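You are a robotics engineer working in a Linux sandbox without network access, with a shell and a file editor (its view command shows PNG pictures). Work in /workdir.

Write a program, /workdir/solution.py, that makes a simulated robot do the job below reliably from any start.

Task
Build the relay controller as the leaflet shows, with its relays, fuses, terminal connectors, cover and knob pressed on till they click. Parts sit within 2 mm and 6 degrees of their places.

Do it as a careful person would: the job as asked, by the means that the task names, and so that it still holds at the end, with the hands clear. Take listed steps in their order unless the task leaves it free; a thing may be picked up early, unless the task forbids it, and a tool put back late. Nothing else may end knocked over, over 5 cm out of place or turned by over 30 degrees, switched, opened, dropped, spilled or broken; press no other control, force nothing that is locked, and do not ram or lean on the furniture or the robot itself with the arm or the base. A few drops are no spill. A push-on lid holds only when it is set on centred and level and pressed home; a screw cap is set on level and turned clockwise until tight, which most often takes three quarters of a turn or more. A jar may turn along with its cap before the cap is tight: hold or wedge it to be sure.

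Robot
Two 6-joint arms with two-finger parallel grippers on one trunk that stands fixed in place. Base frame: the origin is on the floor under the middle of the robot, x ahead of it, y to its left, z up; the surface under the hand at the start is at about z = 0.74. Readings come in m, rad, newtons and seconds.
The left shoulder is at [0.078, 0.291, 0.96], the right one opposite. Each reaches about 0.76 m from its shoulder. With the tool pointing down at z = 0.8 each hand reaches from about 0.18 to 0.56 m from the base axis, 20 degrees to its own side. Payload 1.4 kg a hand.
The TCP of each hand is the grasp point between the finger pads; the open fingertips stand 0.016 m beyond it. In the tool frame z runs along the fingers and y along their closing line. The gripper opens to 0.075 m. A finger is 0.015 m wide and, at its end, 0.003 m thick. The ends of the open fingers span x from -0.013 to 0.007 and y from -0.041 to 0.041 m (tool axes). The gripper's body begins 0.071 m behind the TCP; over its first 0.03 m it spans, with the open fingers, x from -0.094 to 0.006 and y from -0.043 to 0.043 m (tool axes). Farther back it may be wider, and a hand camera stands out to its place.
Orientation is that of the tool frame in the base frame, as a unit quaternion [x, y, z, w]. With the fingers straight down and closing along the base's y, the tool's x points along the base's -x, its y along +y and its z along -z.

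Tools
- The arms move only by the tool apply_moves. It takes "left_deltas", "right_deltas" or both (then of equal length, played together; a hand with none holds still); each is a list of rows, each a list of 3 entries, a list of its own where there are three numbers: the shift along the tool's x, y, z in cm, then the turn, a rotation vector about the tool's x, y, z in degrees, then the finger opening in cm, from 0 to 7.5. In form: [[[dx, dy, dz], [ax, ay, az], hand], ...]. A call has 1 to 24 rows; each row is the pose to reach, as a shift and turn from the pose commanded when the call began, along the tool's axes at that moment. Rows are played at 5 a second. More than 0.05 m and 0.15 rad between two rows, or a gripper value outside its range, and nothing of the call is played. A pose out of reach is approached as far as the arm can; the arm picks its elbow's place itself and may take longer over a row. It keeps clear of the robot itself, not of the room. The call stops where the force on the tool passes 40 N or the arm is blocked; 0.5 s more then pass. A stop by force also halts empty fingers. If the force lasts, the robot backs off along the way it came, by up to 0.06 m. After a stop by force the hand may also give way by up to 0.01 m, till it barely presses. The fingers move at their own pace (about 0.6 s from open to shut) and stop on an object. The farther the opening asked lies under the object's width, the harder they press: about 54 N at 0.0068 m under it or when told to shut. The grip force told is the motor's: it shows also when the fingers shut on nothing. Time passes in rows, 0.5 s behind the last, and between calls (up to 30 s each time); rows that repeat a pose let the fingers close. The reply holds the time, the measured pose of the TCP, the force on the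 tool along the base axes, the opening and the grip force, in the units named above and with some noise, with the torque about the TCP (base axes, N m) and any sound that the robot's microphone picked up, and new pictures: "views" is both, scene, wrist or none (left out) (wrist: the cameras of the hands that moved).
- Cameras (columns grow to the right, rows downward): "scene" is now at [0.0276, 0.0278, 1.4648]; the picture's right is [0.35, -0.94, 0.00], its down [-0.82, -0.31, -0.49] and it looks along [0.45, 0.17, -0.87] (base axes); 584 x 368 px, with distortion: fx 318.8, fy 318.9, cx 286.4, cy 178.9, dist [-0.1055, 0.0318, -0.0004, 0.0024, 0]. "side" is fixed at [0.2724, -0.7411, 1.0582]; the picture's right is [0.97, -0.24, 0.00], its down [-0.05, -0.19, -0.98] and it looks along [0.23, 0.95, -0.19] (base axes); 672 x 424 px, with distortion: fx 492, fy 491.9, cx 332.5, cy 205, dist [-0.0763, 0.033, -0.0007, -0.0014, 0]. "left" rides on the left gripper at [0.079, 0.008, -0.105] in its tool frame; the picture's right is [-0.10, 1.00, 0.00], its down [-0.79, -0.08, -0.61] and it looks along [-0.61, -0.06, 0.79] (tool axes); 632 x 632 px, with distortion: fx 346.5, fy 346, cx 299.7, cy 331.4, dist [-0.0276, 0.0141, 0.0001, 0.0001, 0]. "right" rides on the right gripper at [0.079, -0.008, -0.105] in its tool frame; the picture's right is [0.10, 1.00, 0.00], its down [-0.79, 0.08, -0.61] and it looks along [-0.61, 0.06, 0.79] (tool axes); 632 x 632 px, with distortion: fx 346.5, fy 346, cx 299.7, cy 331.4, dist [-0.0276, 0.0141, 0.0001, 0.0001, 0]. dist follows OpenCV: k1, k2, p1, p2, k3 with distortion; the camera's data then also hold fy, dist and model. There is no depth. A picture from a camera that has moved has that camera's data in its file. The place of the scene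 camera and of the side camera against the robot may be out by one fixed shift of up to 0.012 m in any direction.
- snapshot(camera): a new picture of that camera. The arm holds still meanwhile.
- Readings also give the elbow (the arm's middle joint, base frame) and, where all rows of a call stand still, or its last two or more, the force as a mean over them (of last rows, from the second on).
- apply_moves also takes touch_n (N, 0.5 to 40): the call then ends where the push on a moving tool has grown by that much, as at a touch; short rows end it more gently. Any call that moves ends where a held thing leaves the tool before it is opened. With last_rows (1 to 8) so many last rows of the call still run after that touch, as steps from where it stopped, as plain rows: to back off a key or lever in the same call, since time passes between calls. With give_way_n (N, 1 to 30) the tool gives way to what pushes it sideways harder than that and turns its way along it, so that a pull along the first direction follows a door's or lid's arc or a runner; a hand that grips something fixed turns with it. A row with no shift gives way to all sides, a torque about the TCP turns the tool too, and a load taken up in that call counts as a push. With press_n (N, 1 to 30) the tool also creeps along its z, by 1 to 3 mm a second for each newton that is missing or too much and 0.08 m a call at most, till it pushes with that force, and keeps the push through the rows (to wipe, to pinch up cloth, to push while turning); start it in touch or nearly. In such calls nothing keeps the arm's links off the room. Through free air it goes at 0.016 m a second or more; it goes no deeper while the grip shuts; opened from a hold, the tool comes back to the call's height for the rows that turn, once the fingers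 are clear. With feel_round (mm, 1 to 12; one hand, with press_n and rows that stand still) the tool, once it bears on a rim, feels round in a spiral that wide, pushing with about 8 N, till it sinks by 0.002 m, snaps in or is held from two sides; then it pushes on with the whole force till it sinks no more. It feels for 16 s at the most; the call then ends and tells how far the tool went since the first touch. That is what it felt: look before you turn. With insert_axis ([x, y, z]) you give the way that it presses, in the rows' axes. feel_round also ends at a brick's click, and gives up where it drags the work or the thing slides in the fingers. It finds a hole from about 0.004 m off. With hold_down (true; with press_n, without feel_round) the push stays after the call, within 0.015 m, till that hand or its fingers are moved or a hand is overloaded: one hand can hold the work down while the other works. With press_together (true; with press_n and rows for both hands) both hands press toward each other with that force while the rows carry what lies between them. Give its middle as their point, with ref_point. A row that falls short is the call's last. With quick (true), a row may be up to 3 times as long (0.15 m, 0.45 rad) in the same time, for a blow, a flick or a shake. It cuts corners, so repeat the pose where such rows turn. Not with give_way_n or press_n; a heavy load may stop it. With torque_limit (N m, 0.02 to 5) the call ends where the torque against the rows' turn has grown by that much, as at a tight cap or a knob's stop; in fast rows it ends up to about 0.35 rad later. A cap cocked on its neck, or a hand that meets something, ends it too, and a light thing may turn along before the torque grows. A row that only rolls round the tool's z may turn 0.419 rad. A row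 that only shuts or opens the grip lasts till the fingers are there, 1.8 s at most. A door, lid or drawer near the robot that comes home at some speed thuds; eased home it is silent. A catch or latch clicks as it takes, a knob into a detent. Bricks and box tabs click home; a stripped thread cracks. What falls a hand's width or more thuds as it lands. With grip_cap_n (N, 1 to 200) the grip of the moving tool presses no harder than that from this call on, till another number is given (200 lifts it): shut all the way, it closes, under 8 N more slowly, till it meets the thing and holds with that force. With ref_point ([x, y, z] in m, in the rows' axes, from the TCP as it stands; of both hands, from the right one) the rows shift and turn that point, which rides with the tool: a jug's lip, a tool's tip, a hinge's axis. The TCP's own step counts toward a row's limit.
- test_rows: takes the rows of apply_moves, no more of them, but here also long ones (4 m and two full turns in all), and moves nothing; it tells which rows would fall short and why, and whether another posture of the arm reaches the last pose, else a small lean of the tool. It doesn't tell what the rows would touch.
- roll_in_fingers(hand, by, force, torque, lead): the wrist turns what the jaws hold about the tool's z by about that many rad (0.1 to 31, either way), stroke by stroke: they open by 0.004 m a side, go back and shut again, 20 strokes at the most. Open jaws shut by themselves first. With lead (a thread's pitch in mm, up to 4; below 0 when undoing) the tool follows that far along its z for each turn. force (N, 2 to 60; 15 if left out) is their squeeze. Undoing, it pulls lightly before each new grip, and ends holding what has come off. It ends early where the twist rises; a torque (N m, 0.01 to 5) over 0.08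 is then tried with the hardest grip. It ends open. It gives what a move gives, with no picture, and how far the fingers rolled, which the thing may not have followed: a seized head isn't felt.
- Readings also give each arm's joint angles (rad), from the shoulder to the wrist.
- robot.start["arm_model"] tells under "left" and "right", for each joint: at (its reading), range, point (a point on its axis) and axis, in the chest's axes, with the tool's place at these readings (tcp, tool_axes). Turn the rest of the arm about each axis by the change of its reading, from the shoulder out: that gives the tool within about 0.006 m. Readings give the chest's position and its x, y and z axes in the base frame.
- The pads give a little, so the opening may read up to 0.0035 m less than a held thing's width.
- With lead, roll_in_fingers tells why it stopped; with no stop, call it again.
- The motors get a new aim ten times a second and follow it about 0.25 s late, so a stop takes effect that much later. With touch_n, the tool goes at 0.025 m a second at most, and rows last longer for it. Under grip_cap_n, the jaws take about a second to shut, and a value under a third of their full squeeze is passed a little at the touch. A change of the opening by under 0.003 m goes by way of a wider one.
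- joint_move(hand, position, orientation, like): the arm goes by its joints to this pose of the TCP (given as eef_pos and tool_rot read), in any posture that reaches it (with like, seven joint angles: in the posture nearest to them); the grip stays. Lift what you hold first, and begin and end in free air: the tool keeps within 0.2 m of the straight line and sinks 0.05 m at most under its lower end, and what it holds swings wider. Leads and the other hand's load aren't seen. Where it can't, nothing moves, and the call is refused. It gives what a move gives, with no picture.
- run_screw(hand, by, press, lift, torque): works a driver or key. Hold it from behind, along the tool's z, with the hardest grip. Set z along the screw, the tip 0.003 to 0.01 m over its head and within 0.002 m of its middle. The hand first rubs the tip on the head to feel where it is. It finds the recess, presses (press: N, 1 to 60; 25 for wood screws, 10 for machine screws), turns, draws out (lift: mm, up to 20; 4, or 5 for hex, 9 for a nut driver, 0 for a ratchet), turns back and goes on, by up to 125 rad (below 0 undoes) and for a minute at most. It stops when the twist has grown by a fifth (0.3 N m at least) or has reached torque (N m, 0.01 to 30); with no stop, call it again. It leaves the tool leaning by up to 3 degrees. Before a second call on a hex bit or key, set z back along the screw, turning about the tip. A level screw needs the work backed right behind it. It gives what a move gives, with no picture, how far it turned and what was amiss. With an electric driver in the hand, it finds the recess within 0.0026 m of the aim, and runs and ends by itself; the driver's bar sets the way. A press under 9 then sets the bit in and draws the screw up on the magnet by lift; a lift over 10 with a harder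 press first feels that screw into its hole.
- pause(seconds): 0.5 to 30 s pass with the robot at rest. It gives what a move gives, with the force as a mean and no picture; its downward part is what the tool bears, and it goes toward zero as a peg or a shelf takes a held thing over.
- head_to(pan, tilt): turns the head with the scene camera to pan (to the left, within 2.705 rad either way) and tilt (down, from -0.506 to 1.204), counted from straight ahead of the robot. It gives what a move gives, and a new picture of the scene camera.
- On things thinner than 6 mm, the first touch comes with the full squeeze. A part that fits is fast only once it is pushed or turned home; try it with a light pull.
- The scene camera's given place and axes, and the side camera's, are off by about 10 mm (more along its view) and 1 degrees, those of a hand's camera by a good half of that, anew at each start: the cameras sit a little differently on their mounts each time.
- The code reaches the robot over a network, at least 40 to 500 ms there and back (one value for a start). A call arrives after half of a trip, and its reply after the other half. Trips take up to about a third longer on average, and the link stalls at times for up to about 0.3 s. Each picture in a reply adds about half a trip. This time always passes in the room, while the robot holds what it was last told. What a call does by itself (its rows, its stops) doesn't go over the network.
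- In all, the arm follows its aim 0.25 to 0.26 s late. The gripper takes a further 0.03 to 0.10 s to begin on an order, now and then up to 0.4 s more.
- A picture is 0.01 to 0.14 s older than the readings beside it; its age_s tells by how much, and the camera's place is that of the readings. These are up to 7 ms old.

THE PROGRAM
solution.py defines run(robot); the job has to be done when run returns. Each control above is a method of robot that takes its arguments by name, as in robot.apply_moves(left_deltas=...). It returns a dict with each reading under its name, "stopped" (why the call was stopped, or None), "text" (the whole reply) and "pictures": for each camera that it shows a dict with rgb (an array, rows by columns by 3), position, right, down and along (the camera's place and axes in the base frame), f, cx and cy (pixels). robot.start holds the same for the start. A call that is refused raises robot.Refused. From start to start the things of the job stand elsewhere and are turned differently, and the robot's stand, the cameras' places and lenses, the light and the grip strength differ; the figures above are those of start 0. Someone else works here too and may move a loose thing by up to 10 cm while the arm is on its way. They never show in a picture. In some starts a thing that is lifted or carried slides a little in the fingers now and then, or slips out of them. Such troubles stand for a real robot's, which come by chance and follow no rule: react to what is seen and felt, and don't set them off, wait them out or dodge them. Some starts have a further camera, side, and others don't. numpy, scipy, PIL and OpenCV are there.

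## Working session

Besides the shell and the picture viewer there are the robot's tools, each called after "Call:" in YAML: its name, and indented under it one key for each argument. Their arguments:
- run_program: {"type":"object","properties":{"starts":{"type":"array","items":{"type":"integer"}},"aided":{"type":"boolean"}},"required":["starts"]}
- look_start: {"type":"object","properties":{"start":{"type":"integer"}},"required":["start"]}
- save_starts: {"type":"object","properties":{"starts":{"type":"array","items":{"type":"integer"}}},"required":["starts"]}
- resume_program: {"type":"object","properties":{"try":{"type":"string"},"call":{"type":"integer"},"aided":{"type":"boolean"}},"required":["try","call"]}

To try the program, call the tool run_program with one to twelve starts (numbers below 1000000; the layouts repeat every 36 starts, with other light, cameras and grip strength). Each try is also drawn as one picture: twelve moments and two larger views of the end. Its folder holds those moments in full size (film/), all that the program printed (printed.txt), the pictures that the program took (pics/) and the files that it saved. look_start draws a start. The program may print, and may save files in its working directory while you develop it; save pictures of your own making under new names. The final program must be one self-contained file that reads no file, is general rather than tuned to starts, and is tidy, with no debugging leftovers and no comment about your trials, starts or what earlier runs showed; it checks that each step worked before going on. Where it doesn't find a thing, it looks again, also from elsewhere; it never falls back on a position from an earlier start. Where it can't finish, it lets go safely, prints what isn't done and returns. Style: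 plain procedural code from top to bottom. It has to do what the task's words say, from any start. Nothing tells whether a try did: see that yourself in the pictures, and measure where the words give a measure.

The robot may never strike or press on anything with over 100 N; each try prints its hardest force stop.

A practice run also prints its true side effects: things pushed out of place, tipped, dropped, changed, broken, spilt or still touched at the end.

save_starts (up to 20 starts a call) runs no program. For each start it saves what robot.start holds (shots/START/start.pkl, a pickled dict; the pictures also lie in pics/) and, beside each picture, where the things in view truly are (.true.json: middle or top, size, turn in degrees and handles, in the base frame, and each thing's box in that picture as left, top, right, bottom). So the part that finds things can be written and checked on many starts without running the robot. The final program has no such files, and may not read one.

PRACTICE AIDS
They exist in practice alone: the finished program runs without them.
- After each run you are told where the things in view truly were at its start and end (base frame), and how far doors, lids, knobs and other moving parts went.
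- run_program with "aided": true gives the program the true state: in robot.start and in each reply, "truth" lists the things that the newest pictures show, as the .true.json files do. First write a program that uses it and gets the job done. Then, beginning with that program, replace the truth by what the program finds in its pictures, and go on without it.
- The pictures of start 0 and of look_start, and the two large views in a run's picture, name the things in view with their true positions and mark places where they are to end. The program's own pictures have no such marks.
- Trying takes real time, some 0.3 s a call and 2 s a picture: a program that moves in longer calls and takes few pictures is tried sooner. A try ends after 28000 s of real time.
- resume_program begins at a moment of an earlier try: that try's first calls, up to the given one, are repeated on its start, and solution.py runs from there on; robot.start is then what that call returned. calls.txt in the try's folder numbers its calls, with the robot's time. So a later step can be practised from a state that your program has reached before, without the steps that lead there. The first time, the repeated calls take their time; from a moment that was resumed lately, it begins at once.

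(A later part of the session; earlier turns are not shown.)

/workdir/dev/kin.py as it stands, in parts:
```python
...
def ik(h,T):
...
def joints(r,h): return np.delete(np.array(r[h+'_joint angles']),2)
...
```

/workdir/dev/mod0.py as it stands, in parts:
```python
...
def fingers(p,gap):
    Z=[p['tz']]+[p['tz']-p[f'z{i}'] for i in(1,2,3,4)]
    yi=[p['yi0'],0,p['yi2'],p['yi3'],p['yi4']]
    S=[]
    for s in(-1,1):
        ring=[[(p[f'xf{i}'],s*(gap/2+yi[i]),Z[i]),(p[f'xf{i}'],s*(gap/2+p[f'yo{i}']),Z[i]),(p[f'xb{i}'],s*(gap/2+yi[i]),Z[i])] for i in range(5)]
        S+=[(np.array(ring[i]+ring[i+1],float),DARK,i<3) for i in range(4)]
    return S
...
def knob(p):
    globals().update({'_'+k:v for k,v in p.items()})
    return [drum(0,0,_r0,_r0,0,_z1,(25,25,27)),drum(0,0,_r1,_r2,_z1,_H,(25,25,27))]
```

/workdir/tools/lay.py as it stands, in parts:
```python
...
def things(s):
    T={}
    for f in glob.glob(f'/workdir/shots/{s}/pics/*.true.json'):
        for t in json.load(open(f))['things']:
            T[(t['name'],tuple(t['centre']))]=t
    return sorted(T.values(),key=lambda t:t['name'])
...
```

View /workdir/v.png

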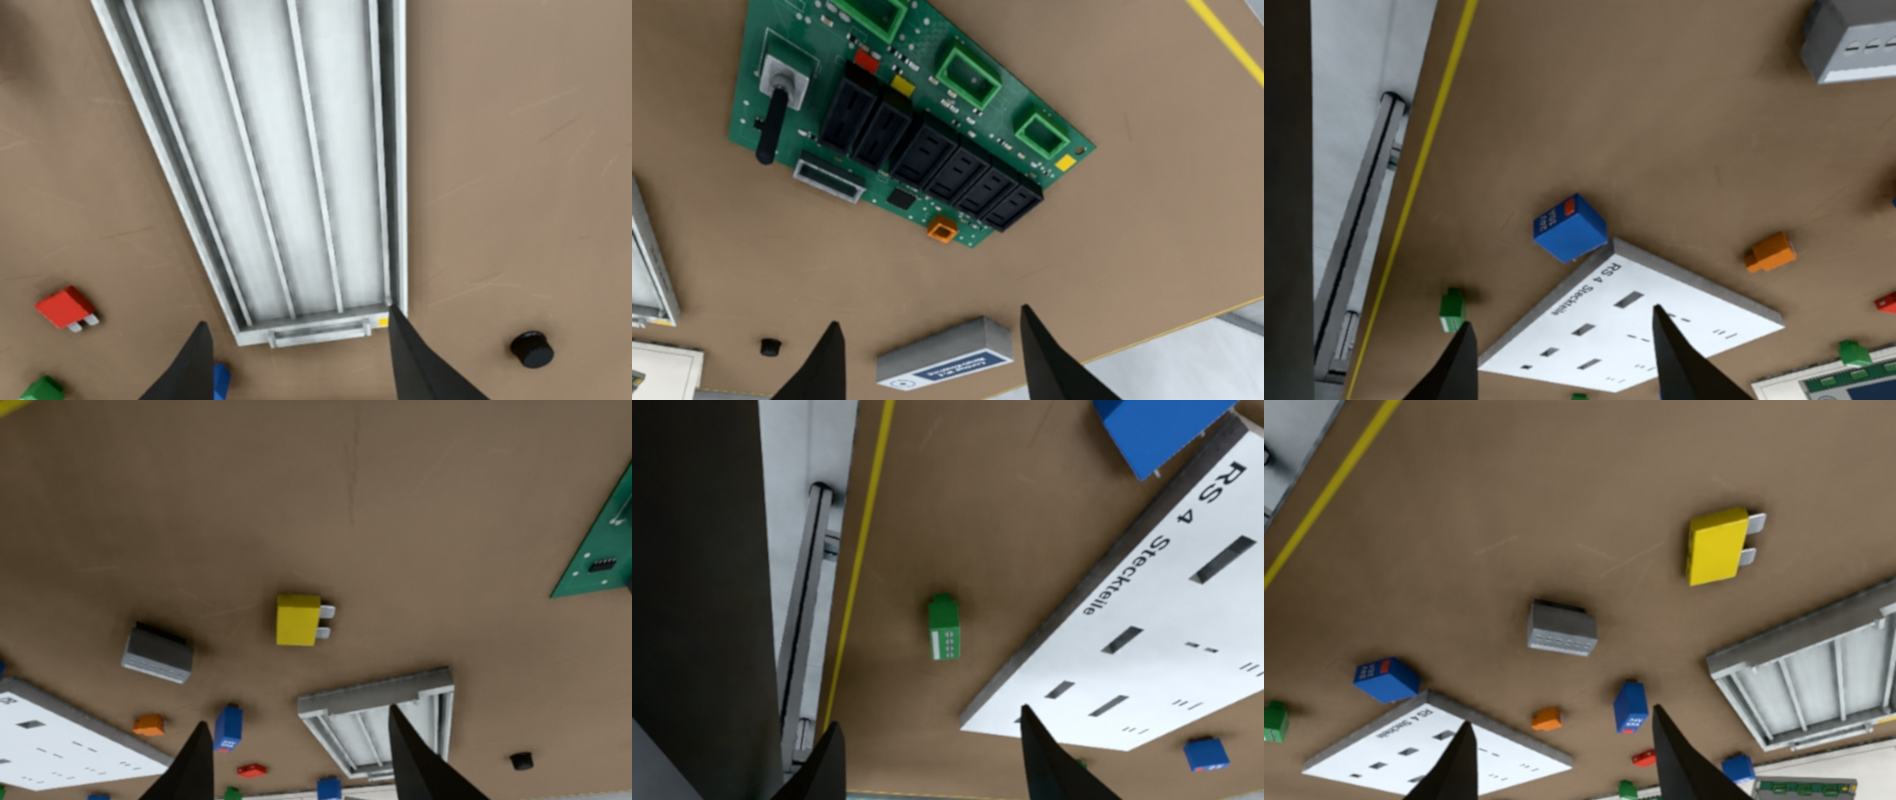

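```bash
cd /workdir; python3 - <<'E'
import pickle,sys,cv2,numpy as np
sys.path[:0]=['tools','dev']
from kin import *
np.set_printoptions(precision=2,suppress=True,linewidth=170)
for run in ('007_start14','007_start30'):
    L=pickle.load(open(f'runs/{run}/log.pkl','rb'))
    qc=np.array([ik('left',e['cmd']['left']) for e in L])*57.3
    qr=np.array([joints(e['r'],'left') for e in L])*57.3
    d=qc-qr;s=np.diff(qc,axis=0)[:47];d1=d[1:48]
    for j in range(6):
        print(run,j,'up %.2f±%.2f down %.2f±%.2f'%(d1[s[:,j]>3,j].mean(),d1[s[:,j]>3,j].std(),d1[s[:,j]<-3,j].mean(),d1[s[:,j]<-3,j].std()))
    if run=='007_start14':
        for i in range(48,79,1): print(qc[i]-qc[48],qr[i]-qr[48],L[i]['r']['left_force'])
print(L[0]['r']);print({k:v for k,v in L[0]['pic'].items() if k!='rgb'})
from lay import things
print(set(t['foot_top_z'][0] for s in range(36) for t in things(s)))
E
```

```text
007_start14 0 up -0.24±0.24 down -0.42±0.22
007_start14 1 up 0.71±0.43 down -0.08±0.23
007_start14 2 up -0.28±0.36 down -1.09±0.54
007_start14 3 up 0.95±0.41 down 0.27±0.31
007_start14 4 up 0.00±0.19 down -0.41±0.24
007_start14 5 up 0.17±0.28 down -0.29±0.22
[0. 0. 0. 0. 0. 0.] [0. 0. 0. 0. 0. 0.] [1.3, 0.7, -1.0]
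[ 0.05  0.19 -0.24  0.05  0.    0.05] [0.   0.   0.   0.   0.   0.11] [0.1, -0.3, -0.2]
[ 0.1   0.38 -0.48  0.1   0.    0.1 ] [ 0.    0.11 -0.11 -0.11  0.    0.11] [-0.6, 0.0, -0.6]
[ 0.15  0.57 -0.72  0.15  0.    0.15] [ 0.    0.17 -0.4  -0.11  0.    0.11] [-1.2, -0.7, 0.3]
[ 0.24  0.94 -1.2   0.25  0.    0.24] [ 0.11  0.57 -0.69 -0.11  0.    0.23] [0.0, 0.2, -0.1]
[ 0.2   0.76 -0.96  0.2   0.    0.2 ] [ 0.    0.57 -0.69 -0.11  0.    0.23] [0.1, 0.4, 0.3]
[ 0.15  0.57 -0.72  0.15  0.    0.15] [ 0.    0.57 -0.69 -0.11  0.    0.23] [0.5, 0.0, -0.4]
[ 0.1   0.38 -0.48  0.1   0.    0.1 ] [-0.06  0.57 -0.4  -0.34  0.    0.23] [1.2, 0.0, 0.7]
[0. 0. 0. 0. 0. 0.] [-0.06  0.52 -0.23 -0.34  0.    0.23] [1.5, 0.1, 0.0]
[-0.19  0.05 -0.06  0.01  0.   -0.19] [-0.17  0.52 -0.23 -0.34  0.    0.23] [0.7, -0.4, 0.2]
[-0.38  0.1  -0.12  0.03  0.   -0.38] [-0.46  0.52 -0.23 -0.34  0.    0.  ] [1.2, -0.2, -0.5]
[-0.58  0.15 -0.19  0.04  0.   -0.58] [-0.46  0.52 -0.23 -0.34  0.   -0.06] [-0.1, -0.5, -0.2]
[-0.96  0.25 -0.32  0.07  0.   -0.96] [-0.8   0.52 -0.23 -0.34  0.   -0.29] [0.1, -0.9, -1.0]
[-0.77  0.2  -0.25  0.05  0.   -0.77] [-0.8   0.52 -0.23 -0.34  0.   -0.29] [0.1, 0.1, -0.6]
[-0.58  0.15 -0.19  0.04  0.   -0.58] [-0.69  0.4  -0.23 -0.34  0.   -0.29] [0.3, -0.4, 0.3]
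[-0.38  0.1  -0.12  0.03  0.   -0.38] [-0.57  0.4  -0.23 -0.34  0.   -0.17] [1.3, 1.2, 0.2]
[0. 0. 0. 0. 0. 0.] [-0.29  0.29 -0.23 -0.34  0.    0.  ] [0.9, 0.1, -0.8]
[ 0.   -0.12 -0.11  0.24  0.    0.  ] [-0.29  0.29 -0.23 -0.34  0.    0.  ] [0.8, -0.3, 0.3]
[ 0.   -0.24 -0.23  0.47  0.    0.  ] [-0.29  0.17 -0.23 -0.34  0.    0.  ] [-0.2, 0.8, -0.4]
[ 0.   -0.37 -0.34  0.71  0.    0.  ] [-0.29  0.17 -0.23 -0.23  0.    0.  ] [0.0, 0.0, -1.8]
[ 0.   -0.61 -0.58  1.18  0.    0.  ] [-0.29 -0.11 -0.29  0.17  0.    0.  ] [-0.3, -0.4, -1.0]
[ 0.   -0.49 -0.46  0.95  0.    0.  ] [-0.29 -0.23 -0.29  0.17  0.    0.  ] [-0.6, 0.8, 0.3]
[ 0.   -0.37 -0.34  0.71  0.    0.  ] [-0.29 -0.11 -0.23  0.17  0.    0.  ] [1.1, 0.0, 0.0]
[ 0.   -0.24 -0.23  0.47  0.    0.  ] [-0.29 -0.11 -0.23  0.    0.    0.  ] [0.4, 0.5, 0.7]
[0. 0. 0. 0. 0. 0.] [-0.29 -0.11 -0.23 -0.34  0.    0.  ] [-0.1, 0.5, -0.1]
[ 0.15 -0.    0.   -0.    0.   -0.85] [-0.17 -0.11  0.11 -0.52  0.   -0.4 ] [0.3, -0.6, -0.8]
[ 0.3  -0.    0.01 -0.    0.   -1.7 ] [ 0.11 -0.11  0.17 -0.63  0.34 -0.97] [0.4, -0.4, -0.2]
[ 0.15 -0.    0.   -0.    0.   -0.85] [ 0.   -0.11  0.17 -0.63  0.23 -0.69] [0.6, -0.2, 1.1]
[ 0.  0.  0. -0.  0.  0.] [-0.06 -0.11  0.17 -0.52  0.23  0.  ] [-0.1, -0.6, -0.6]
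[-0.3  -0.    0.01 -0.    0.    1.7 ] [-0.29 -0.11  0.17 -0.52  0.23  1.89] [0.3, -0.7, 0.9]
[ 0.  0.  0. -0.  0.  0.] [-0.17 -0.11  0.17 -0.52  0.23  0.63] [-0.7, -0.4, -0.3]
007_start30 0 up 0.32±0.17 down 0.02±0.19
007_start30 1 up 0.11±0.23 down -0.43±0.30
007_start30 2 up 0.40±0.30 down 0.05±0.32
007_start30 3 up 0.12±0.22 down -0.43±0.22
007_start30 4 up 0.30±0.14 down -0.24±0.19
007_start30 5 up 0.22±0.16 down -0.29±0.24
{'stopped': None, 'clock': 4.4, 'left_eef_pos': [0.2515, 0.3676, 0.9111], 'left_tool_rot': [-0.338, 0.917, 0.085, 0.194], 'left_force': [0.0, -0.1, 0.8], 'left_mean force': [0.83, -0.24, 0.51], 'left_torque': [0.01, 0.01, -0.01], 'left_finger_gap': 0.0747, 'left_grasp_force': 0.1, 'left_joint angles': [-0.26, -0.459, 0.0, 2.459, 0.763, 1.772, 0.408], 'left_elbow': [-0.0334, 0.273, 1.1983], 'right_eef_pos': [0.2496, -0.4495, 0.9497], 'right_tool_rot': [0.255, 0.967, -0.001, -0.007], 'right_force': [0.6, -0.4, 0.4], 'right_mean force': [0.74, -0.08, 0.37], 'right_torque': [0.0, 0.02, 0.02], 'right_finger_gap': 0.0751, 'right_grasp_force': 0.0, 'right_joint angles': [-0.641, 0.07, 0.0, 1.878, 1.208, 1.578, -0.124], 'right_elbow': [0.0943, -0.3219, 1.2249], "left joints allow a turn about the tool's z of": [2.793, -1.745], 'chest position': [0.0003, -0.0, 0.9602], 'chest axes': [[1.0, 0.0, 0.0], [0.0, 1.0, 0.0], [0.0, 0.0, 1.0]], 'head pan, tilt': [0.066, 1.1], 'truth': [{'name': 'grey controller housing', 'centre': [0.349, 0.153, 0.751], 'size': [0.18, 0.108, 0.022], 'yaw': -175.0, 'tilt': 0, 'foot_top_z': [0.74, 0.762]}, {'name': 'green controller board', 'centre': [0.32, 0.38, 0.768], 'size': [0.16, 0.1, 0.056], 'yaw': 28.0, 'tilt': 0, 'foot_top_z': [0.74, 0.796]}, {'name': 'blue plug-in relay', 'centre': [0.477, 0.208, 0.756], 'size': [0.014, 0.029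, 0.032], 'yaw': -80.0, 'tilt': 0, 'foot_top_z': [0.74, 0.772]}, {'name': 'blue plug-in relay', 'centre': [0.368, 0.047, 0.756], 'size': [0.014, 0.029, 0.032], 'yaw': -75.0, 'tilt': 0, 'foot_top_z': [0.74, 0.772]}, {'name': 'blue plug-in relay', 'centre': [0.258, -0.116, 0.756], 'size': [0.014, 0.029, 0.032], 'yaw': -142.0, 'tilt': 0, 'foot_top_z': [0.74, 0.772]}, {'name': 'blue plug-in relay', 'centre': [0.26, -0.201, 0.756], 'size': [0.014, 0.029, 0.032], 'yaw': 33.0, 'tilt': 0, 'foot_top_z': [0.74, 0.772]}, {'name': 'yellow blade fuse', 'centre': [0.487, 0.119, 0.744], 'size': [0.009, 0.029, 0.029], 'yaw': 49.0, 'tilt': 90, 'foot_top_z': [0.74, 0.749]}, {'name': 'red blade fuse', 'centre': [0.251, 0.027, 0.744], 'size': [0.009, 0.029, 0.029], 'yaw': 71.0, 'tilt': 90, 'foot_top_z': [0.74, 0.749]}, {'name': 'green terminal connector', 'centre': [0.325, 0.01, 0.752], 'size': [0.023, 0.014, 0.024], 'yaw': -172.0, 'tilt': 0, 'foot_top_z': [0.74, 0.764]}, {'name': 'green terminal connector', 'centre': [0.523, -0.055, 0.752], 'size': [0.023, 0.014, 0.024], 'yaw': -30.0, 'tilt': 0, 'foot_top_z': [0.74, 0.764]}, {'name': 'green terminal connector', 'centre': [0.439, -0.323, 0.752], 'size': [0.023, 0.014, 0.024], 'yaw': -177.0, 'tilt': 0, 'foot_top_z': [0.74, 0.764]}, {'name': 'orange terminal connector', 'centre': [0.262, -0.318, 0.752], 'size': [0.013, 0.014, 0.024], 'yaw': -155.0, 'tilt': 0, 'foot_top_z': [0.74, 0.764]}, {'name': 'grey terminal connector', 'centre': [0.485, 0.023, 0.752], 'size': [0.033, 0.014, 0.024], 'yaw': 144.0, 'tilt': 0, 'foot_top_z': [0.74, 0.764]}, {'name': 'grey controller cover', 'centre': [0.499, 0.425, 0.758], 'size': [0.17, 0.054, 0.037], 'yaw': 69.0, 'tilt': 0, 'foot_top_z': [0.74, 0.777]}, {'name': 'black knob', 'centre': [0.575, 0.057, 0.748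], 'size': [0.022, 0.022, 0.016], 'yaw': 10.0, 'tilt': 0, 'foot_top_z': [0.74, 0.756]}, {'name': 'white parts tray', 'centre': [0.38, -0.15, 0.746], 'size': [0.21, 0.18, 0.013], 'yaw': -90.0, 'tilt': 0, 'foot_top_z': [0.74, 0.753]}]}
{'position': array([0.16, 0.3 , 0.97]), 'right': array([-0.58,  0.81,  0.06]), 'down': array([0.42, 0.23, 0.88]), 'along': array([ 0.7 ,  0.54, -0.47]), 'f': 346.5, 'cx': 299.7, 'cy': 331.4, 'fy': 346.0, 'dist': array([-0.03,  0.01,  0.  ,  0.  ,  0.  ]), 'model': 'radial', 'age_s': 0.022}
{0.74, 0.746}
```

```bash
mkdir -p /workdir/src && cd /workdir && cat > src/a_base.py <<'E'
"""Builds the relay controller: board, relays, fuses, connectors, cover and knob.

Lengths are in mm, angles in degrees, and a pose is a 4 x 4 matrix in the base frame.
"""
import cv2
import numpy as np
from numpy.linalg import inv, norm
from scipy.optimize import least_squares
from scipy.spatial import ConvexHull
from scipy.spatial.transform import Rotation

X, Y, Z = 0, 1, 2
UP = np.array([0.0, 0.0, 1.0])
TABLE_Z = 740.0

link = {}     # the robot and its latest reply
arms = {}     # for each hand: its calibration, its finger opening and what it holds
things = []   # what is known to be on the table


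# ---------------------------------------------------------------- geometry

def identities(shape):
    return np.tile(np.eye(4), tuple(shape) + (1, 1))


def shift(x, y, z):
    T = identities(np.broadcast(x, y, z).shape)
    T[..., 0, 3], T[..., 1, 3], T[..., 2, 3] = x, y, z
    return T


def turn(axis, degrees):
    a = np.radians(degrees)
    i, j = (axis + 1) % 3, (axis + 2) % 3
    T = identities(np.shape(a))
    T[..., i, i] = T[..., j, j] = np.cos(a)
    T[..., j, i], T[..., i, j] = np.sin(a), -np.sin(a)
    return T


def frame(R, position):
    T = np.eye(4)
    T[:3, :3], T[:3, 3] = R, position
    return T


def twist(v):
    """The pose for a shift and a rotation vector."""
    return frame(Rotation.from_rotvec(v[3:], degrees=True).as_matrix(), v[:3])


def untwist(T):
    return np.r_[T[:3, 3], Rotation.from_matrix(T[:3, :3]).as_rotvec(degrees=True)]


def carry(T, points):
    """Points moved by a pose, or by each of several poses."""
    return np.asarray(points, float) @ np.swapaxes(T[..., :3, :3], -1, -2) + T[..., None, :3, 3]


def unit(v):
    return v / (norm(v, axis=-1, keepdims=True) + 1e-12)


def lattice(*axes):
    return np.stack(np.meshgrid(*axes, indexing="ij"), -1).reshape(-1, len(axes))


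def spread(half, step):
    n = int(np.ceil(half / step))
    return np.arange(-n, n + 1) * float(step)


def heading(v):
    return np.degrees(np.arctan2(v[..., 1], v[..., 0]))


def slant(a, b):
    """The angle between two directions."""
    return np.degrees(np.arccos(np.clip((unit(a) * unit(b)).sum(-1), -1, 1)))


# ---------------------------------------------------------------- the arms' joints

SIDE = {"left": 1, "right": -1}
DOWN = np.diag([-1.0, 1.0, -1.0, 1.0])
UPPER_ARM, FOREARM, FOREARM_BEND = 264.0, np.hypot(245, 60), np.degrees(np.arctan2(60, 245))
LOWEST = np.array([-148.0, -88, FOREARM_BEND + 10, -88, 2, -118])
HIGHEST = np.array([173.0, 118, 175, 88, 178, 118])


def shoulder(hand):
    return np.array([60.0, 300.0 * SIDE[hand], 960.0])


def forward(hand, q):
    """The tool's pose for joint angles."""
    s, q = SIDE[hand], np.moveaxis(q, -1, 0)
    return (shift(*shoulder(hand)) @ turn(Z, -s * q[0]) @ shift(20, 0, 0) @ turn(Y, q[1])
            @ shift(0, 0, UPPER_ARM) @ turn(Y, q[2]) @ shift(-60, 0, 245) @ turn(Y, q[3] - 180)
            @ shift(0, 0, -74) @ turn(X, s * (q[4] - 90)) @ turn(Z, s * q[5])
            @ shift(-44, 0, -166.5) @ DOWN)


def inverse(hand, T):
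    """The joint angles for a tool's pose; beyond reach the elbow comes out straight."""
    s = SIDE[hand]
    wrist = (T @ np.array([-44, 0, -166.5, 1]))[..., :3] - shoulder(hand)
    swing = heading(wrist)
    local = turn(Z, -swing) @ T
    pitch = np.arctan2(local[..., 0, 2], -local[..., 2, 2])
    lean = np.degrees(np.arcsin(np.clip(local[..., 1, 2], -1, 1)))
    out = np.hypot(wrist[..., 0], wrist[..., 1]) - 20 - 74 * np.sin(pitch)
    rise = wrist[..., 2] + 74 * np.cos(pitch)
    bend = np.arccos(np.clip((out ** 2 + rise ** 2 - UPPER_ARM ** 2 - FOREARM ** 2)
                             / (2 * UPPER_ARM * FOREARM), -1, 1))
    upper = np.degrees(np.arctan2(out, rise)
                       - np.arctan2(FOREARM * np.sin(bend), UPPER_ARM + FOREARM * np.cos(bend)))
    elbow, pitch = np.degrees(bend) + FOREARM_BEND, np.degrees(pitch)
    roll = heading((turn(X, -lean) @ turn(Y, pitch) @ local @ DOWN)[..., :2, 0])
    return np.stack([-s * swing, upper, elbow, 180 - pitch - upper - elbow, 90 + s * lean, s * roll], -1)


def pointing(yaw, pitch=0.0, lean=0.0):
    """The tool turned down, its camera facing along yaw and its fingers pitched that way."""
    return turn(Z, yaw) @ turn(Y, -np.asarray(pitch)) @ turn(X, lean) @ DOWN


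def leeway(hand, T):
    """How many degrees the joints have to spare at a pose."""
    q = inverse(hand, T) - arms[hand]["offset"]
    return np.minimum(q - LOWEST, HIGHEST - q).min(-1)

E
cat > src/b_shapes.py <<'E'

# ---------------------------------------------------------------- shapes
# A shape is a union of convex solids, each given by its corners and its colour.

TABLE = np.array([150.0, 125.0, 102.0])
PCB, SOCKET, SLOT = (35, 115, 85), (50, 53, 60), (8, 8, 10)
SHELL, WHITE, NAVY, STEEL = (200, 203, 205), (220, 222, 225), (40, 70, 115), (175, 175, 178)
BLUE, GREEN, ORANGE, GREY = (35, 85, 165), (60, 160, 85), (228, 122, 42), (155, 158, 162)
YELLOW, RED, BLACK, FINGER = (215, 190, 30), (205, 45, 35), (25, 25, 27), (38, 38, 40)


def block(xs, ys, zs, colour, edged=True):
    return lattice(xs, ys, zs).astype(float), colour, edged


def slab(x, y, half_x, half_y, zs, colour, edged=True):
    return block((x - half_x, x + half_x), (y - half_y, y + half_y), zs, colour, edged)


def patch(x, y, half_x, half_y, z, colour):
    return slab(x, y, half_x, half_y, (z, z + 0.05), colour)


def drum(x, radii, zs, colour, sides=20):
    angles = np.arange(sides) * 2 * np.pi / sides
    return np.array([(x + r * np.cos(a), r * np.sin(a), z) for r, z in zip(radii, zs) for a in angles]), colour, True


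def well(x, y, half_x, half_y, wall, height, colour):
    return [solid for s in (-1, 1) for solid in (
        slab(x + s * (half_x - wall / 2), y, wall / 2, half_y, (0, height), colour),
        slab(x, y + s * (half_y - wall / 2), half_x - wall, wall / 2, (0, height), colour))]


def shape_of(solids, pitch=1.0):
    """Faces for casting rays, and points along the edges for fitting."""
    faces, points, directions = [], [], []
    for corners, _, edged in solids:
        planes = ConvexHull(corners).equations
        on = np.abs(corners @ planes[:, :3].T + planes[:, 3]) < 1e-6
        distinct = np.unique(on, axis=1, return_index=True)[1]
        on = on[:, distinct].astype(int)
        faces.append(planes[distinct])
        for a, b in zip(*np.nonzero(np.triu(on @ on.T >= 2, 1) * edged)):
            edge = corners[b] - corners[a]
            count = int(norm(edge) / pitch + 0.4)
            points += [corners[a] + edge * (k + 0.5) / count for k in range(count)]
            directions += [unit(edge)] * count
    corners = np.vstack([solid[0] for solid in solids])
    return dict(solids=solids, faces=faces, points=np.array(points), directions=np.array(directions),
                corners=corners, low=corners.min(0), high=corners.max(0))


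def board_solids():
    solids = [slab(0, 0, 80, 50, (-1.6, 0), PCB), patch(-74, -35, 4.1, 4.1, 0, YELLOW),
              slab(-12, 37.2, 7, 7, (0, 0.6), SOCKET), slab(63, 0, 7.9, 7.9, (0, 10.7), STEEL),
              drum(63, (2.9, 2.9), (10.7, 53.5), BLACK, 12)]
    for x in (-66, -45, -24, -3):
        solids += well(x, 0, 9.8, 17.2, 1.3, 10.7, SOCKET) + [slab(x, 0, 8.5, 15.9, (0, 6.9), SOCKET, False)]
        solids += [patch(x, y, half, 0.8, 6.9, SLOT) for y, half in ((-10, 2.9), (-3, 2.9), (10, 4.9))]
    for x, colour in ((20, YELLOW), (37, RED)):
        solids += well(x, 0, 7.3, 17.2, 1.3, 12.6, SOCKET) + [slab(x, 0, 6, 15.9, (0, 8.9), SOCKET, False)]
        solids += [patch(x, y, 0.8, 4.45, 8.9, SLOT) for y in (-8, 8)] + [patch(x, -20.9, 4.7, 2.6, 0, colour)]
    for x, y, half, colour in ((-46, -41, 12.75, GREEN), (0, -41, 12.75, GREEN), (46, -41, 12.75, GREEN),
                               (-46, 41, 7.75, ORANGE), (30, 41, 17.8, GREY)):
        solids += well(x, y, half, 6.65, 2.4, 7.7, colour)
    return solids


def housing_solids():
    solids = [slab(0, 0, 80, 50, (0, 3), SHELL, False), patch(-85.7, -41.4, 2.75, 8.9, 15.6, YELLOW)]
    for s in (-1, 1):
        solids += [block((s * 80, s * 90), (-54, 54), (0, 15.6), SHELL),
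                   block((-80, 80), (s * 50, s * 54), (0, 15.6), SHELL),
                   block((s * 85.1, s * 90), (-27.1, 27.1), (15.6, 20.6), SHELL)]
        solids += [slab(0, s * y, 80, 1.5, (3, 8), SHELL) for y in (15, 44)]
        solids += [block((s * 81, s * 90), (t * 27.1, t * 30.7), (15.6, 20.6), SHELL) for t in (-1, 1)]
    return solids


def cover_solids():
    return [slab(0, 0, 85, 27, (0, 36.5), WHITE), patch(-26.4, 0, 53.4, 20.55, 36.5, NAVY),
            drum(63, (4.55, 4.55), (36.5, 36.55), BLACK, 12)]


def relay_solids():
    pins = [slab(0, y, half, 0.45, (0, 6), STEEL) for y, half in ((-10, 2.5), (-3, 2.5), (10, 4.5))]
    return [slab(0, 0, 7, 14.5, (6, 32), BLUE), patch(0, -9.5, 4, 2.5, 32, RED)] + pins


def fuse_solids(colour):
    return [slab(0, 0, 4.5, 14.5, (8, 29), colour)] + [slab(0, y, 0.4, 4, (0, 8), STEEL) for y in (-8, 8)]


def connector_solids(poles, colour):
    half = 1.5 + 2.5 * poles
    holes = [block((x - 1.5, x + 1.5), (-7.05, -7), (12, 18.3), BLACK) for x in 5 * np.arange(poles) - 2.5 * (poles - 1)]
    return [slab(0, 0, half, 7, (7.5, 24), colour), slab(0, 0, half - 1.8, 3.5, (0, 7.5), colour),
            patch(0, -5, half - 0.8, 1.5, 24, WHITE)] + holes


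# Sections through a finger: its z, the x of its front and back, its thickness, the relief of its back.
FINGER_SECTIONS = np.array([(16, 4.57, -2, 3.3, 1), (13.8, 5.97, -4.76, 2.78, 0), (1.1, 5.84, -16.66, 5.07, 0),
                            (-15.7, 5.84, -31.76, 8.34, 1), (-42, 6, -60, 24, 2)])


def finger_solids(gap):
    solids = []
    for s in (-1, 1):
        rings = [[(front, s * (gap / 2 + relief), z), (front, s * (gap / 2 + thick), z), (back, s * (gap / 2 + relief), z)]
                 for z, front, back, thick, relief in FINGER_SECTIONS]
        solids += [(np.array(rings[i] + rings[i + 1]), FINGER, i < 3) for i in range(4)]
    return solids


SHAPES = {
    "housing": shape_of(housing_solids(), 2.5),
    "board": shape_of(board_solids(), 2.0),
    "cover": shape_of(cover_solids(), 2.0),
    "tray": shape_of([slab(0, 0, 105, 90, (0, 12), WHITE)], 2.5),
    "relay": shape_of(relay_solids()),
    "yellow fuse": shape_of(fuse_solids(YELLOW)),
    "red fuse": shape_of(fuse_solids(RED)),
    "green connector": shape_of(connector_solids(4, GREEN)),
    "orange connector": shape_of(connector_solids(2, ORANGE)),
    "grey connector": shape_of(connector_solids(6, GREY)),
    "knob": shape_of([drum(0, (9.7, 9), (2, 16), BLACK), drum(0, (11, 11), (0, 2), BLACK)]),
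}

E
cat > src/c_vision.py <<'E'

# ---------------------------------------------------------------- pictures

def tint(rgb):
    """Colours as red-green, yellow-blue and a lightly weighted brightness."""
    r, g, b = np.moveaxis(np.log(np.maximum(rgb, 0) + 12.0), -1, 0)
    return np.stack([r - g, (r + g) / 2 - b, 0.15 * (r + g + b)], -1).astype(np.float32)


def balanced(rgb):
    """The picture with its colours scaled so that the table has its usual brown."""
    rgb = rgb.astype(np.float32)
    pixels = rgb[::4, ::4].reshape(-1, 3) + 1
    warm, yellow = np.log(pixels[:, 0] / pixels[:, 1]), np.log(pixels[:, 1] / pixels[:, 2])
    brown = (warm > 0.08) & (warm < 0.36) & (yellow > 0.02) & (yellow < 0.42) & (pixels[:, 0] > 40)
    return rgb * (TABLE / np.median(pixels[brown], 0)).astype(np.float32) if brown.sum() > 200 else rgb


def camera_pose(picture):
    axes = np.array([picture["right"], picture["down"], picture["along"]]).T
    return frame(Rotation.from_matrix(axes).as_matrix(), np.array(picture["position"]) * 1000)


def view_of(picture, pose):
    image = balanced(picture["rgb"])
    return dict(image=image, tint=tint(image), pose=pose, size=np.array(image.shape[1::-1]), dist=picture["dist"],
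                focal=np.array([picture["f"], picture["fy"]]), centre=np.array([picture["cx"], picture["cy"]]))


def lens(view, points):
    """The pixels of points given in the camera's frame."""
    depth = np.maximum(points[..., 2], 1e-3)
    x, y = np.clip(points[..., 0] / depth, -2, 2), np.clip(points[..., 1] / depth, -2, 2)
    k1, k2, p1, p2, k3 = view["dist"]
    r = x * x + y * y
    gain = 1 + r * (k1 + r * (k2 + r * k3))
    bent = np.stack([x * gain + 2 * p1 * x * y + p2 * (r + 2 * x * x),
                     y * gain + 2 * p2 * x * y + p1 * (r + 2 * y * y)], -1)
    return bent * view["focal"] + view["centre"]


def project(view, points):
    return lens(view, carry(inv(view["pose"]), points))


def rays(view, pixels):
    """The directions through pixels, in the camera's frame and one unit deep."""
    directions = np.zeros(np.shape(pixels)[:-1] + (3,)) + UP
    for _ in range(6):
        directions[..., :2] += (pixels - lens(view, directions)) / view["focal"]
    return directions


def ground(view, pixels, z):
    """Where the rays through pixels come down to a height."""
    eye, directions = view["pose"][:3, 3], rays(view, pixels) @ view["pose"][:3, :3].T
    return eye + directions * (z - eye[2]) / np.minimum(directions[..., 2:], -1e-3)


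def within(view, pixels, border=0):
    return ((pixels >= border) & (pixels <= view["size"] - 1 - border)).all(-1)


def sample(image, pixels):
    count, shape = int(np.prod(pixels.shape[:-1])), pixels.shape[:-1] + image.shape[2:]
    flat = np.zeros((count + 1024 - count % 1024, 2), np.float32)
    flat[:count] = pixels.reshape(-1, 2)
    values = cv2.remap(image, flat.reshape(-1, 1024, 2), None, cv2.INTER_LINEAR, borderMode=cv2.BORDER_REPLICATE)
    return values.reshape((-1,) + image.shape[2:])[:count].reshape(shape)


def render(eye, bodies, directions):
    """Depth, colour and index of the first of the (shape, pose) bodies that each ray meets."""
    count = len(directions)
    depth, colour, owner = np.full(count, 1e6), np.tile(TABLE, (count, 1)), np.full(count, -1)
    for index, (shape, pose) in enumerate(bodies):
        T = inv(eye) @ pose
        for (corners, paint, _), planes in zip(shape["solids"], shape["faces"]):
            corners = carry(T, corners)
            if corners[:, 2].max() < 1:
                continue
            near = np.arange(count)
            if corners[:, 2].min() > 1:
                flat = corners[:, :2] / corners[:, 2:]
                low, high = flat.min(0), flat.max(0)
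                near = np.nonzero((directions[:, 0] > low[0]) & (directions[:, 0] < high[0])
                                  & (directions[:, 1] > low[1]) & (directions[:, 1] < high[1]))[0]
            if not len(near):
                continue
            normals = planes[:, :3] @ T[:3, :3].T
            facing = directions[near] @ normals.T
            crossing = (normals @ T[:3, 3] - planes[:, 3]) / (facing + 1e-12)
            entries = np.where(facing < 0, crossing, -1e9)
            entry = entries.max(1)
            hit = (entry < np.where(facing < 0, 1e9, crossing).min(1)) & (entry > 0) & (entry < depth[near])
            light = 0.6 + 0.4 * np.maximum(normals @ eye[2, :3], -0.3)
            depth[near[hit]], owner[near[hit]] = entry[hit], index
            colour[near[hit]] = light[entries[hit].argmax(1), None] * paint
    return depth, colour, owner


def expected_edges(view, shape, pose, others):
    """The edge points of a body that should show: index, pixel, normal and the colour step across."""
    T = inv(view["pose"]) @ pose
    points = carry(T, shape["points"])
    pixels = lens(view, points)
    index = np.nonzero((points[:, 2] > 20) & within(view, pixels, 6))[0]
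    points, pixels = points[index], pixels[index]
    along = lens(view, points + 0.1 * shape["directions"][index] @ T[:3, :3].T) - pixels
    crosswise = norm(along, axis=1) * 10 * points[:, 2] / view["focal"][0] > 0.3
    normals = unit(along)[:, ::-1] * (-1, 1)
    probes = np.vstack([points / points[:, 2:], rays(view, pixels + 0.8 * normals), rays(view, pixels - 0.8 * normals)])
    depth, colour, owner = render(view["pose"], [(shape, pose)] + list(others), probes)
    depth, colour, owner = depth.reshape(3, -1), colour.reshape(3, -1, 3), owner.reshape(3, -1)
    steps = colour[1] - colour[2]
    shown = crosswise & (depth[0] > points[:, 2] - 0.15) & (owner[1:] == 0).any(0) & (norm(steps, axis=1) > 12)
    return index[shown], pixels[shown], normals[shown], steps[shown]


def find_edges(view, pixels, normals, steps, reach):
    """The nearby place of each expected edge in the picture, and how far it is to be trusted."""
    offsets = np.arange(-reach - 1, reach + 1.01, 0.5)
    lines = pixels[:, None] + offsets[None, :, None] * normals[:, None]
    sideways = (normals[:, ::-1] * (1, -1))[:, None]
    profile = sum(sample(view["image"], lines + k * sideways) for k in (-1.2, 0, 1.2)) / 3
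    hue = unit(steps - 0.6 * steps.mean(1, keepdims=True))
    slope = np.einsum("nsc,nc->ns", profile[:, 3:] - profile[:, :-3], hue)
    offsets = (offsets[3:] + offsets[:-3]) / 2
    wanted = 0.45 * (steps * hue).sum(1)
    peak = np.pad((slope[:, 1:-1] >= slope[:, 2:]) & (slope[:, 1:-1] > slope[:, :-2]), ((0, 0), (1, 1)))
    merit = peak * np.minimum(slope, wanted[:, None] + 0.2 * slope) * np.exp(-0.5 * (offsets / (0.8 * reach)) ** 2)
    i, j = np.arange(len(pixels)), merit.argmax(1).clip(1, len(offsets) - 2)
    before, top, after = slope[i, j - 1], slope[i, j], slope[i, j + 1]
    offset = offsets[j] + 0.5 * np.clip(0.5 * (before - after) / np.minimum(before - 2 * top + after, -1e-6), -1, 1)
    trust = (peak[i, j] & (top > np.maximum(2.5, 0.2 * wanted))) * np.minimum(top / 15, 1)
    return pixels + offset[:, None] * normals, trust


def slack(pose, normal, slide, spin, lift, tilt):
    """How firmly a body is expected to keep to a plane, as an information matrix in its own axes."""
    across = np.outer(pose[:3, :3].T @ normal, pose[:3, :3].T @ normal)
    along, zero = np.eye(3) - across, np.zeros((3, 3))
    return np.block([[along / slide ** 2 + across / lift ** 2, zero], [zero, across / spin ** 2 + along / tilt ** 2]])


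def fit(view, shape, pose, firmness, others=(), reaches=(6, 4, 2.5, 2), expected=None):
    """Moves a body till its edges lie on those in the picture; share tells how many of them do."""
    expected, to_camera = pose if expected is None else expected, inv(view["pose"])
    for reach in reaches:
        index, pixels, normals, steps = expected_edges(view, shape, pose, others)
        if len(index) < 8:
            return dict(pose=pose, share=0.0, count=0, weight=np.zeros((6, 6)))
        found, trust = find_edges(view, pixels, normals, steps, reach)
        for scale in np.geomspace(reach, max(0.5, reach / 5), 5):
            T = to_camera @ pose
            points = carry(T, shape["points"][index])
            misses = ((found - lens(view, points)) * normals).sum(1)
            pull = np.c_[normals, -(normals * points[:, :2]).sum(1) / points[:, 2]] @ T[:3, :3]
            pull *= view["focal"][0] / points[:, 2:]
            slopes = np.c_[pull, np.radians(np.cross(shape["points"][index], pull))]
            weighted = slopes.T * trust / (1 + (misses / scale) ** 2) ** 2
            weight = weighted @ slopes
            pose = pose @ twist(np.linalg.solve(weight + firmness, weighted @ misses - firmness @ untwist(inv(expected) @ pose)))
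    good = (trust > 0) & (np.abs(misses) < 1)
    return dict(pose=pose, share=good.mean(), count=good.sum(), weight=weight)


def best_distinct(scores, pixels, apart, keep):
    """Indices of the best scoring poses whose points differ in the picture."""
    chosen, scores = [], scores.copy()
    for _ in range(keep):
        chosen.append(scores.argmax())
        scores[np.abs(pixels - pixels[chosen[-1]]).max((1, 2)) < apart] = -np.inf
    return chosen


def by_edges(view, shape, pose, trials, others=(), keep=3):
    """The trial poses, all near a pose, under which the body's edges meet the strongest contrast."""
    index, _, normals, steps = expected_edges(view, shape, pose, others)
    if len(index) < 8:
        return [pose]
    some = np.unique(np.linspace(0, len(index) - 1, 160).astype(int))
    normals, steps = normals[some], steps[some]
    pixels = lens(view, carry(inv(view["pose"]) @ trials, shape["points"][index[some]]))
    image = cv2.GaussianBlur(view["image"], (0, 0), 1.2)
    hue = unit(steps - 0.6 * steps.mean(1, keepdims=True))
    contrast = ((sample(image, pixels + 3 * normals) - sample(image, pixels - 3 * normals)) * hue).sum(-1)
    scores = np.clip(contrast / np.maximum((steps * hue).sum(1), 20), -0.3, 0.7).mean(1)
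    return trials[best_distinct(scores, pixels, 6, keep)]


def top_colours(shape):
    """Points on and around a body as it looks from above, with their tints."""
    low, high = shape["low"] - 12, shape["high"] + 12
    step = np.sqrt(np.prod((high - low)[:2]) / 500)
    spots = lattice(np.arange(low[0] + step / 2, high[0], step), np.arange(low[1] + step / 2, high[1], step))
    eye = shift(0, 0, 5000) @ DOWN
    directions = np.c_[spots * (-1, 1) / 5000, np.ones(len(spots))]
    depth, colour, owner = render(eye, [(shape, np.eye(4))], directions)
    return carry(eye, directions * np.where(owner < 0, 5000 - shape["low"][2], depth)[:, None]), tint(colour)


def by_colours(view, shape, trials, keep=3, blur=1.5):
    """The trial poses under which an upright body's colours agree best with the picture."""
    points, tints = top_colours(shape)
    image, scores = cv2.GaussianBlur(view["tint"], (0, 0), blur), []
    for batch in np.array_split(trials, 1 + len(trials) // 2000):
        pixels = lens(view, carry(inv(view["pose"]) @ batch, points))
        misfit = np.minimum(((sample(image, pixels) - tints) ** 2).sum(-1), 0.15)
        scores.append(-np.where(within(view, pixels), misfit, 0.07).mean(1))
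    ends = carry(trials, [shape["low"], shape["high"]])
    return trials[best_distinct(np.concatenate(scores), ends, 10, keep)]

E
cat > src/d_motion.py <<'E'

# ---------------------------------------------------------------- moving

def reading(hand):
    reply = link["reply"]
    return frame(Rotation.from_quat(reply[hand + "_tool_rot"]).as_matrix(), np.array(reply[hand + "_eef_pos"]) * 1000)


def corrected(hand, read):
    return forward(hand, inverse(hand, read) + arms[hand]["offset"])


def tool(hand):
    """Where the tool truly is, as far as the calibration tells."""
    return corrected(hand, reading(hand))


def opening(hand):
    return link["reply"][hand + "_finger_gap"] * 1000


def heard(word):
    return word in str(link["reply"].get("sound", "")).lower()


def play(hand, path, gap=None, **options):
    """Plays tool poses as rows; true if they all ran."""
    arm = arms[hand]
    arm["gap"] = arm["gap"] if gap is None else float(np.clip(gap, 0, 75))
    origin, aims = reading(hand), forward(hand, inverse(hand, np.array(path)) - arm["offset"])
    for first in range(0, len(aims), 24):
        steps = [untwist(inv(origin) @ aim) for aim in aims[first:first + 24]]
        rows = [[(step[:3] / 10).tolist(), step[3:].tolist(), arm["gap"] / 10] for step in steps]
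        link["reply"] = link["robot"].apply_moves(**{hand + "_deltas": rows}, **options)
        if link["reply"]["stopped"] or any("out of reach" in key for key in link["reply"]):
            return False
        origin = aims[first:first + 24][-1]
    return True


def straight(start, end, step=40.0):
    """Poses along a straight line, without its start."""
    way = untwist(inv(start) @ end)
    count = int(max(norm(way[:3]) / step, norm(way[3:]) / 7.5)) + 1
    return [start @ twist(way * (k + 1) / count) for k in range(count)]


def sweep(hand, start, end):
    """Poses along an even motion of the joints that never dips, without its start."""
    first, last = inverse(hand, start), inverse(hand, end)
    for count in range(1, 200):
        share = np.linspace(0, 1, count + 1)
        path = forward(hand, first + share[:, None] * (last - first))
        path[:, 2, 3] = np.maximum(path[:, 2, 3], start[2, 3] + share * (end[2, 3] - start[2, 3]))
        steps = inv(path[:-1]) @ path[1:]
        if norm(steps[:, :3, 3], axis=1).max() < 44 and np.trace(steps, axis1=1, axis2=2).min() > 2 + 2 * np.cos(0.135):
            return list(path[1:])


def move(hand, goal, gap=None, step=40.0, **options):
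    return play(hand, straight(tool(hand), goal, step) + [goal], gap, **options)


def settle(hand, goal, tolerance=0.7):
    """Moves to a pose, and again for what the soft joints fell short."""
    for _ in range(5):
        miss = untwist(inv(tool(hand)) @ goal)
        if norm(miss[:3]) < tolerance and norm(miss[3:]) < max(0.7, tolerance / 2):
            break
        move(hand, goal)


def set_fingers(hand, gap, **options):
    play(hand, [tool(hand)] * 4, gap, **options)


def look(hand):
    """A picture from a hand's camera, with the fingers as they stand in it."""
    arm, picture = arms[hand], link["robot"].snapshot(camera=hand)["pictures"][hand]
    read = camera_pose(picture) @ inv(arm["stated eye"])
    view = view_of(picture, corrected(hand, read) @ arm["eye"])
    view.update(hand=hand, joints=inverse(hand, read), tool=corrected(hand, read))
    view["fingers"] = (shape_of(finger_solids(opening(hand))), view["tool"])
    return view


def find_fingers(hand):
    """Calibrates the place of a hand's camera by its open fingers."""
    view = look(hand)
    shape, pose = view["fingers"]
    trials = pose @ shift(*lattice(spread(18, 1.5), spread(14, 1.5), spread(22, 4)).T)
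    firmness = np.diag(1 / np.array([6, 6, 8, 0.5, 0.5, 0.5]) ** 2)
    best = max((fit(view, shape, trial, firmness, expected=pose) for trial in by_edges(view, shape, pose, trials)),
               key=lambda result: result["share"])
    if best["share"] > 0.55:
        arms[hand]["eye"] = arms[hand]["finger eye"] = inv(best["pose"]) @ view["pose"]
        arms[hand]["finger weight"] = best["weight"]
    return best["share"] > 0.55


def begin(robot):
    link.update(robot=robot, reply=robot.start)
    things.clear()
    for hand in SIDE:
        eye = inv(reading(hand)) @ camera_pose(robot.start["pictures"][hand])
        arms[hand] = {"offset": np.zeros(6), "stated eye": eye, "eye": eye, "gap": 75.0, "load": None}

E
cat > build.sh <<'E'
#!/bin/bash
cd /workdir; cat src/[a-z]_*.py > dev/main.py
E
chmod +x build.sh; ./build.sh; cd dev; python3 - <<'E'
import time;t=time.time()
from main import *
print(time.time()-t)
import pickle
st=pickle.load(open('/workdir/shots/3/start.pkl','rb'))
class R: start=st
begin(R)
for h in SIDE:
    print(inverse(h,reading(h)),np.degrees(st[h+'_joint angles']),untwist(inv(tool(h))@reading(h)))
    R.snapshot=lambda camera:st
    t=time.time();print(find_fingers(h),time.time()-t,untwist(inv(arms[h]['stated eye'])@arms[h]['eye']))
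print({k:len(s['points']) for k,s in SHAPES.items()})
E
```

```text
0.4245638847351074
[-19.11352374   6.3866373  103.82573182  69.95507344  91.27013084
 -18.99707621] [-19.19408614   6.41712731   0.         103.87724826  69.90085101
  91.21488098 -19.07949458] [ 0.00000000e+00  5.68434189e-14  2.27373675e-13  3.97494800e-16
  1.43603040e-14 -2.78495410e-15]
True 0.23340296745300293 [ -3.57863372   0.14364402 -10.08862828   0.11066165  -0.12534438
  -0.07090136]
[ 12.45159868   8.50542412 100.80334109  70.75346744  89.75143821
  12.56605521] [ 12.37588837   8.47977537   0.         100.89786772  70.70299192
  89.61059916  12.49047993] [ 5.68434189e-14 -5.68434189e-14  3.41060513e-13  4.43681898e-15
 -5.12569116e-15  1.51208214e-15]
True 0.14203119277954102 [-1.87583111  5.9090075  -9.17288541 -0.46096866 -0.18783398 -0.75575022]
{'housing': 2428, 'board': 4196, 'cover': 836, 'tray': 644, 'relay': 488, 'yellow fuse': 372, 'red fuse': 372, 'green connector': 584, 'orange connector': 392, 'grey connector': 776, 'knob': 560}
```

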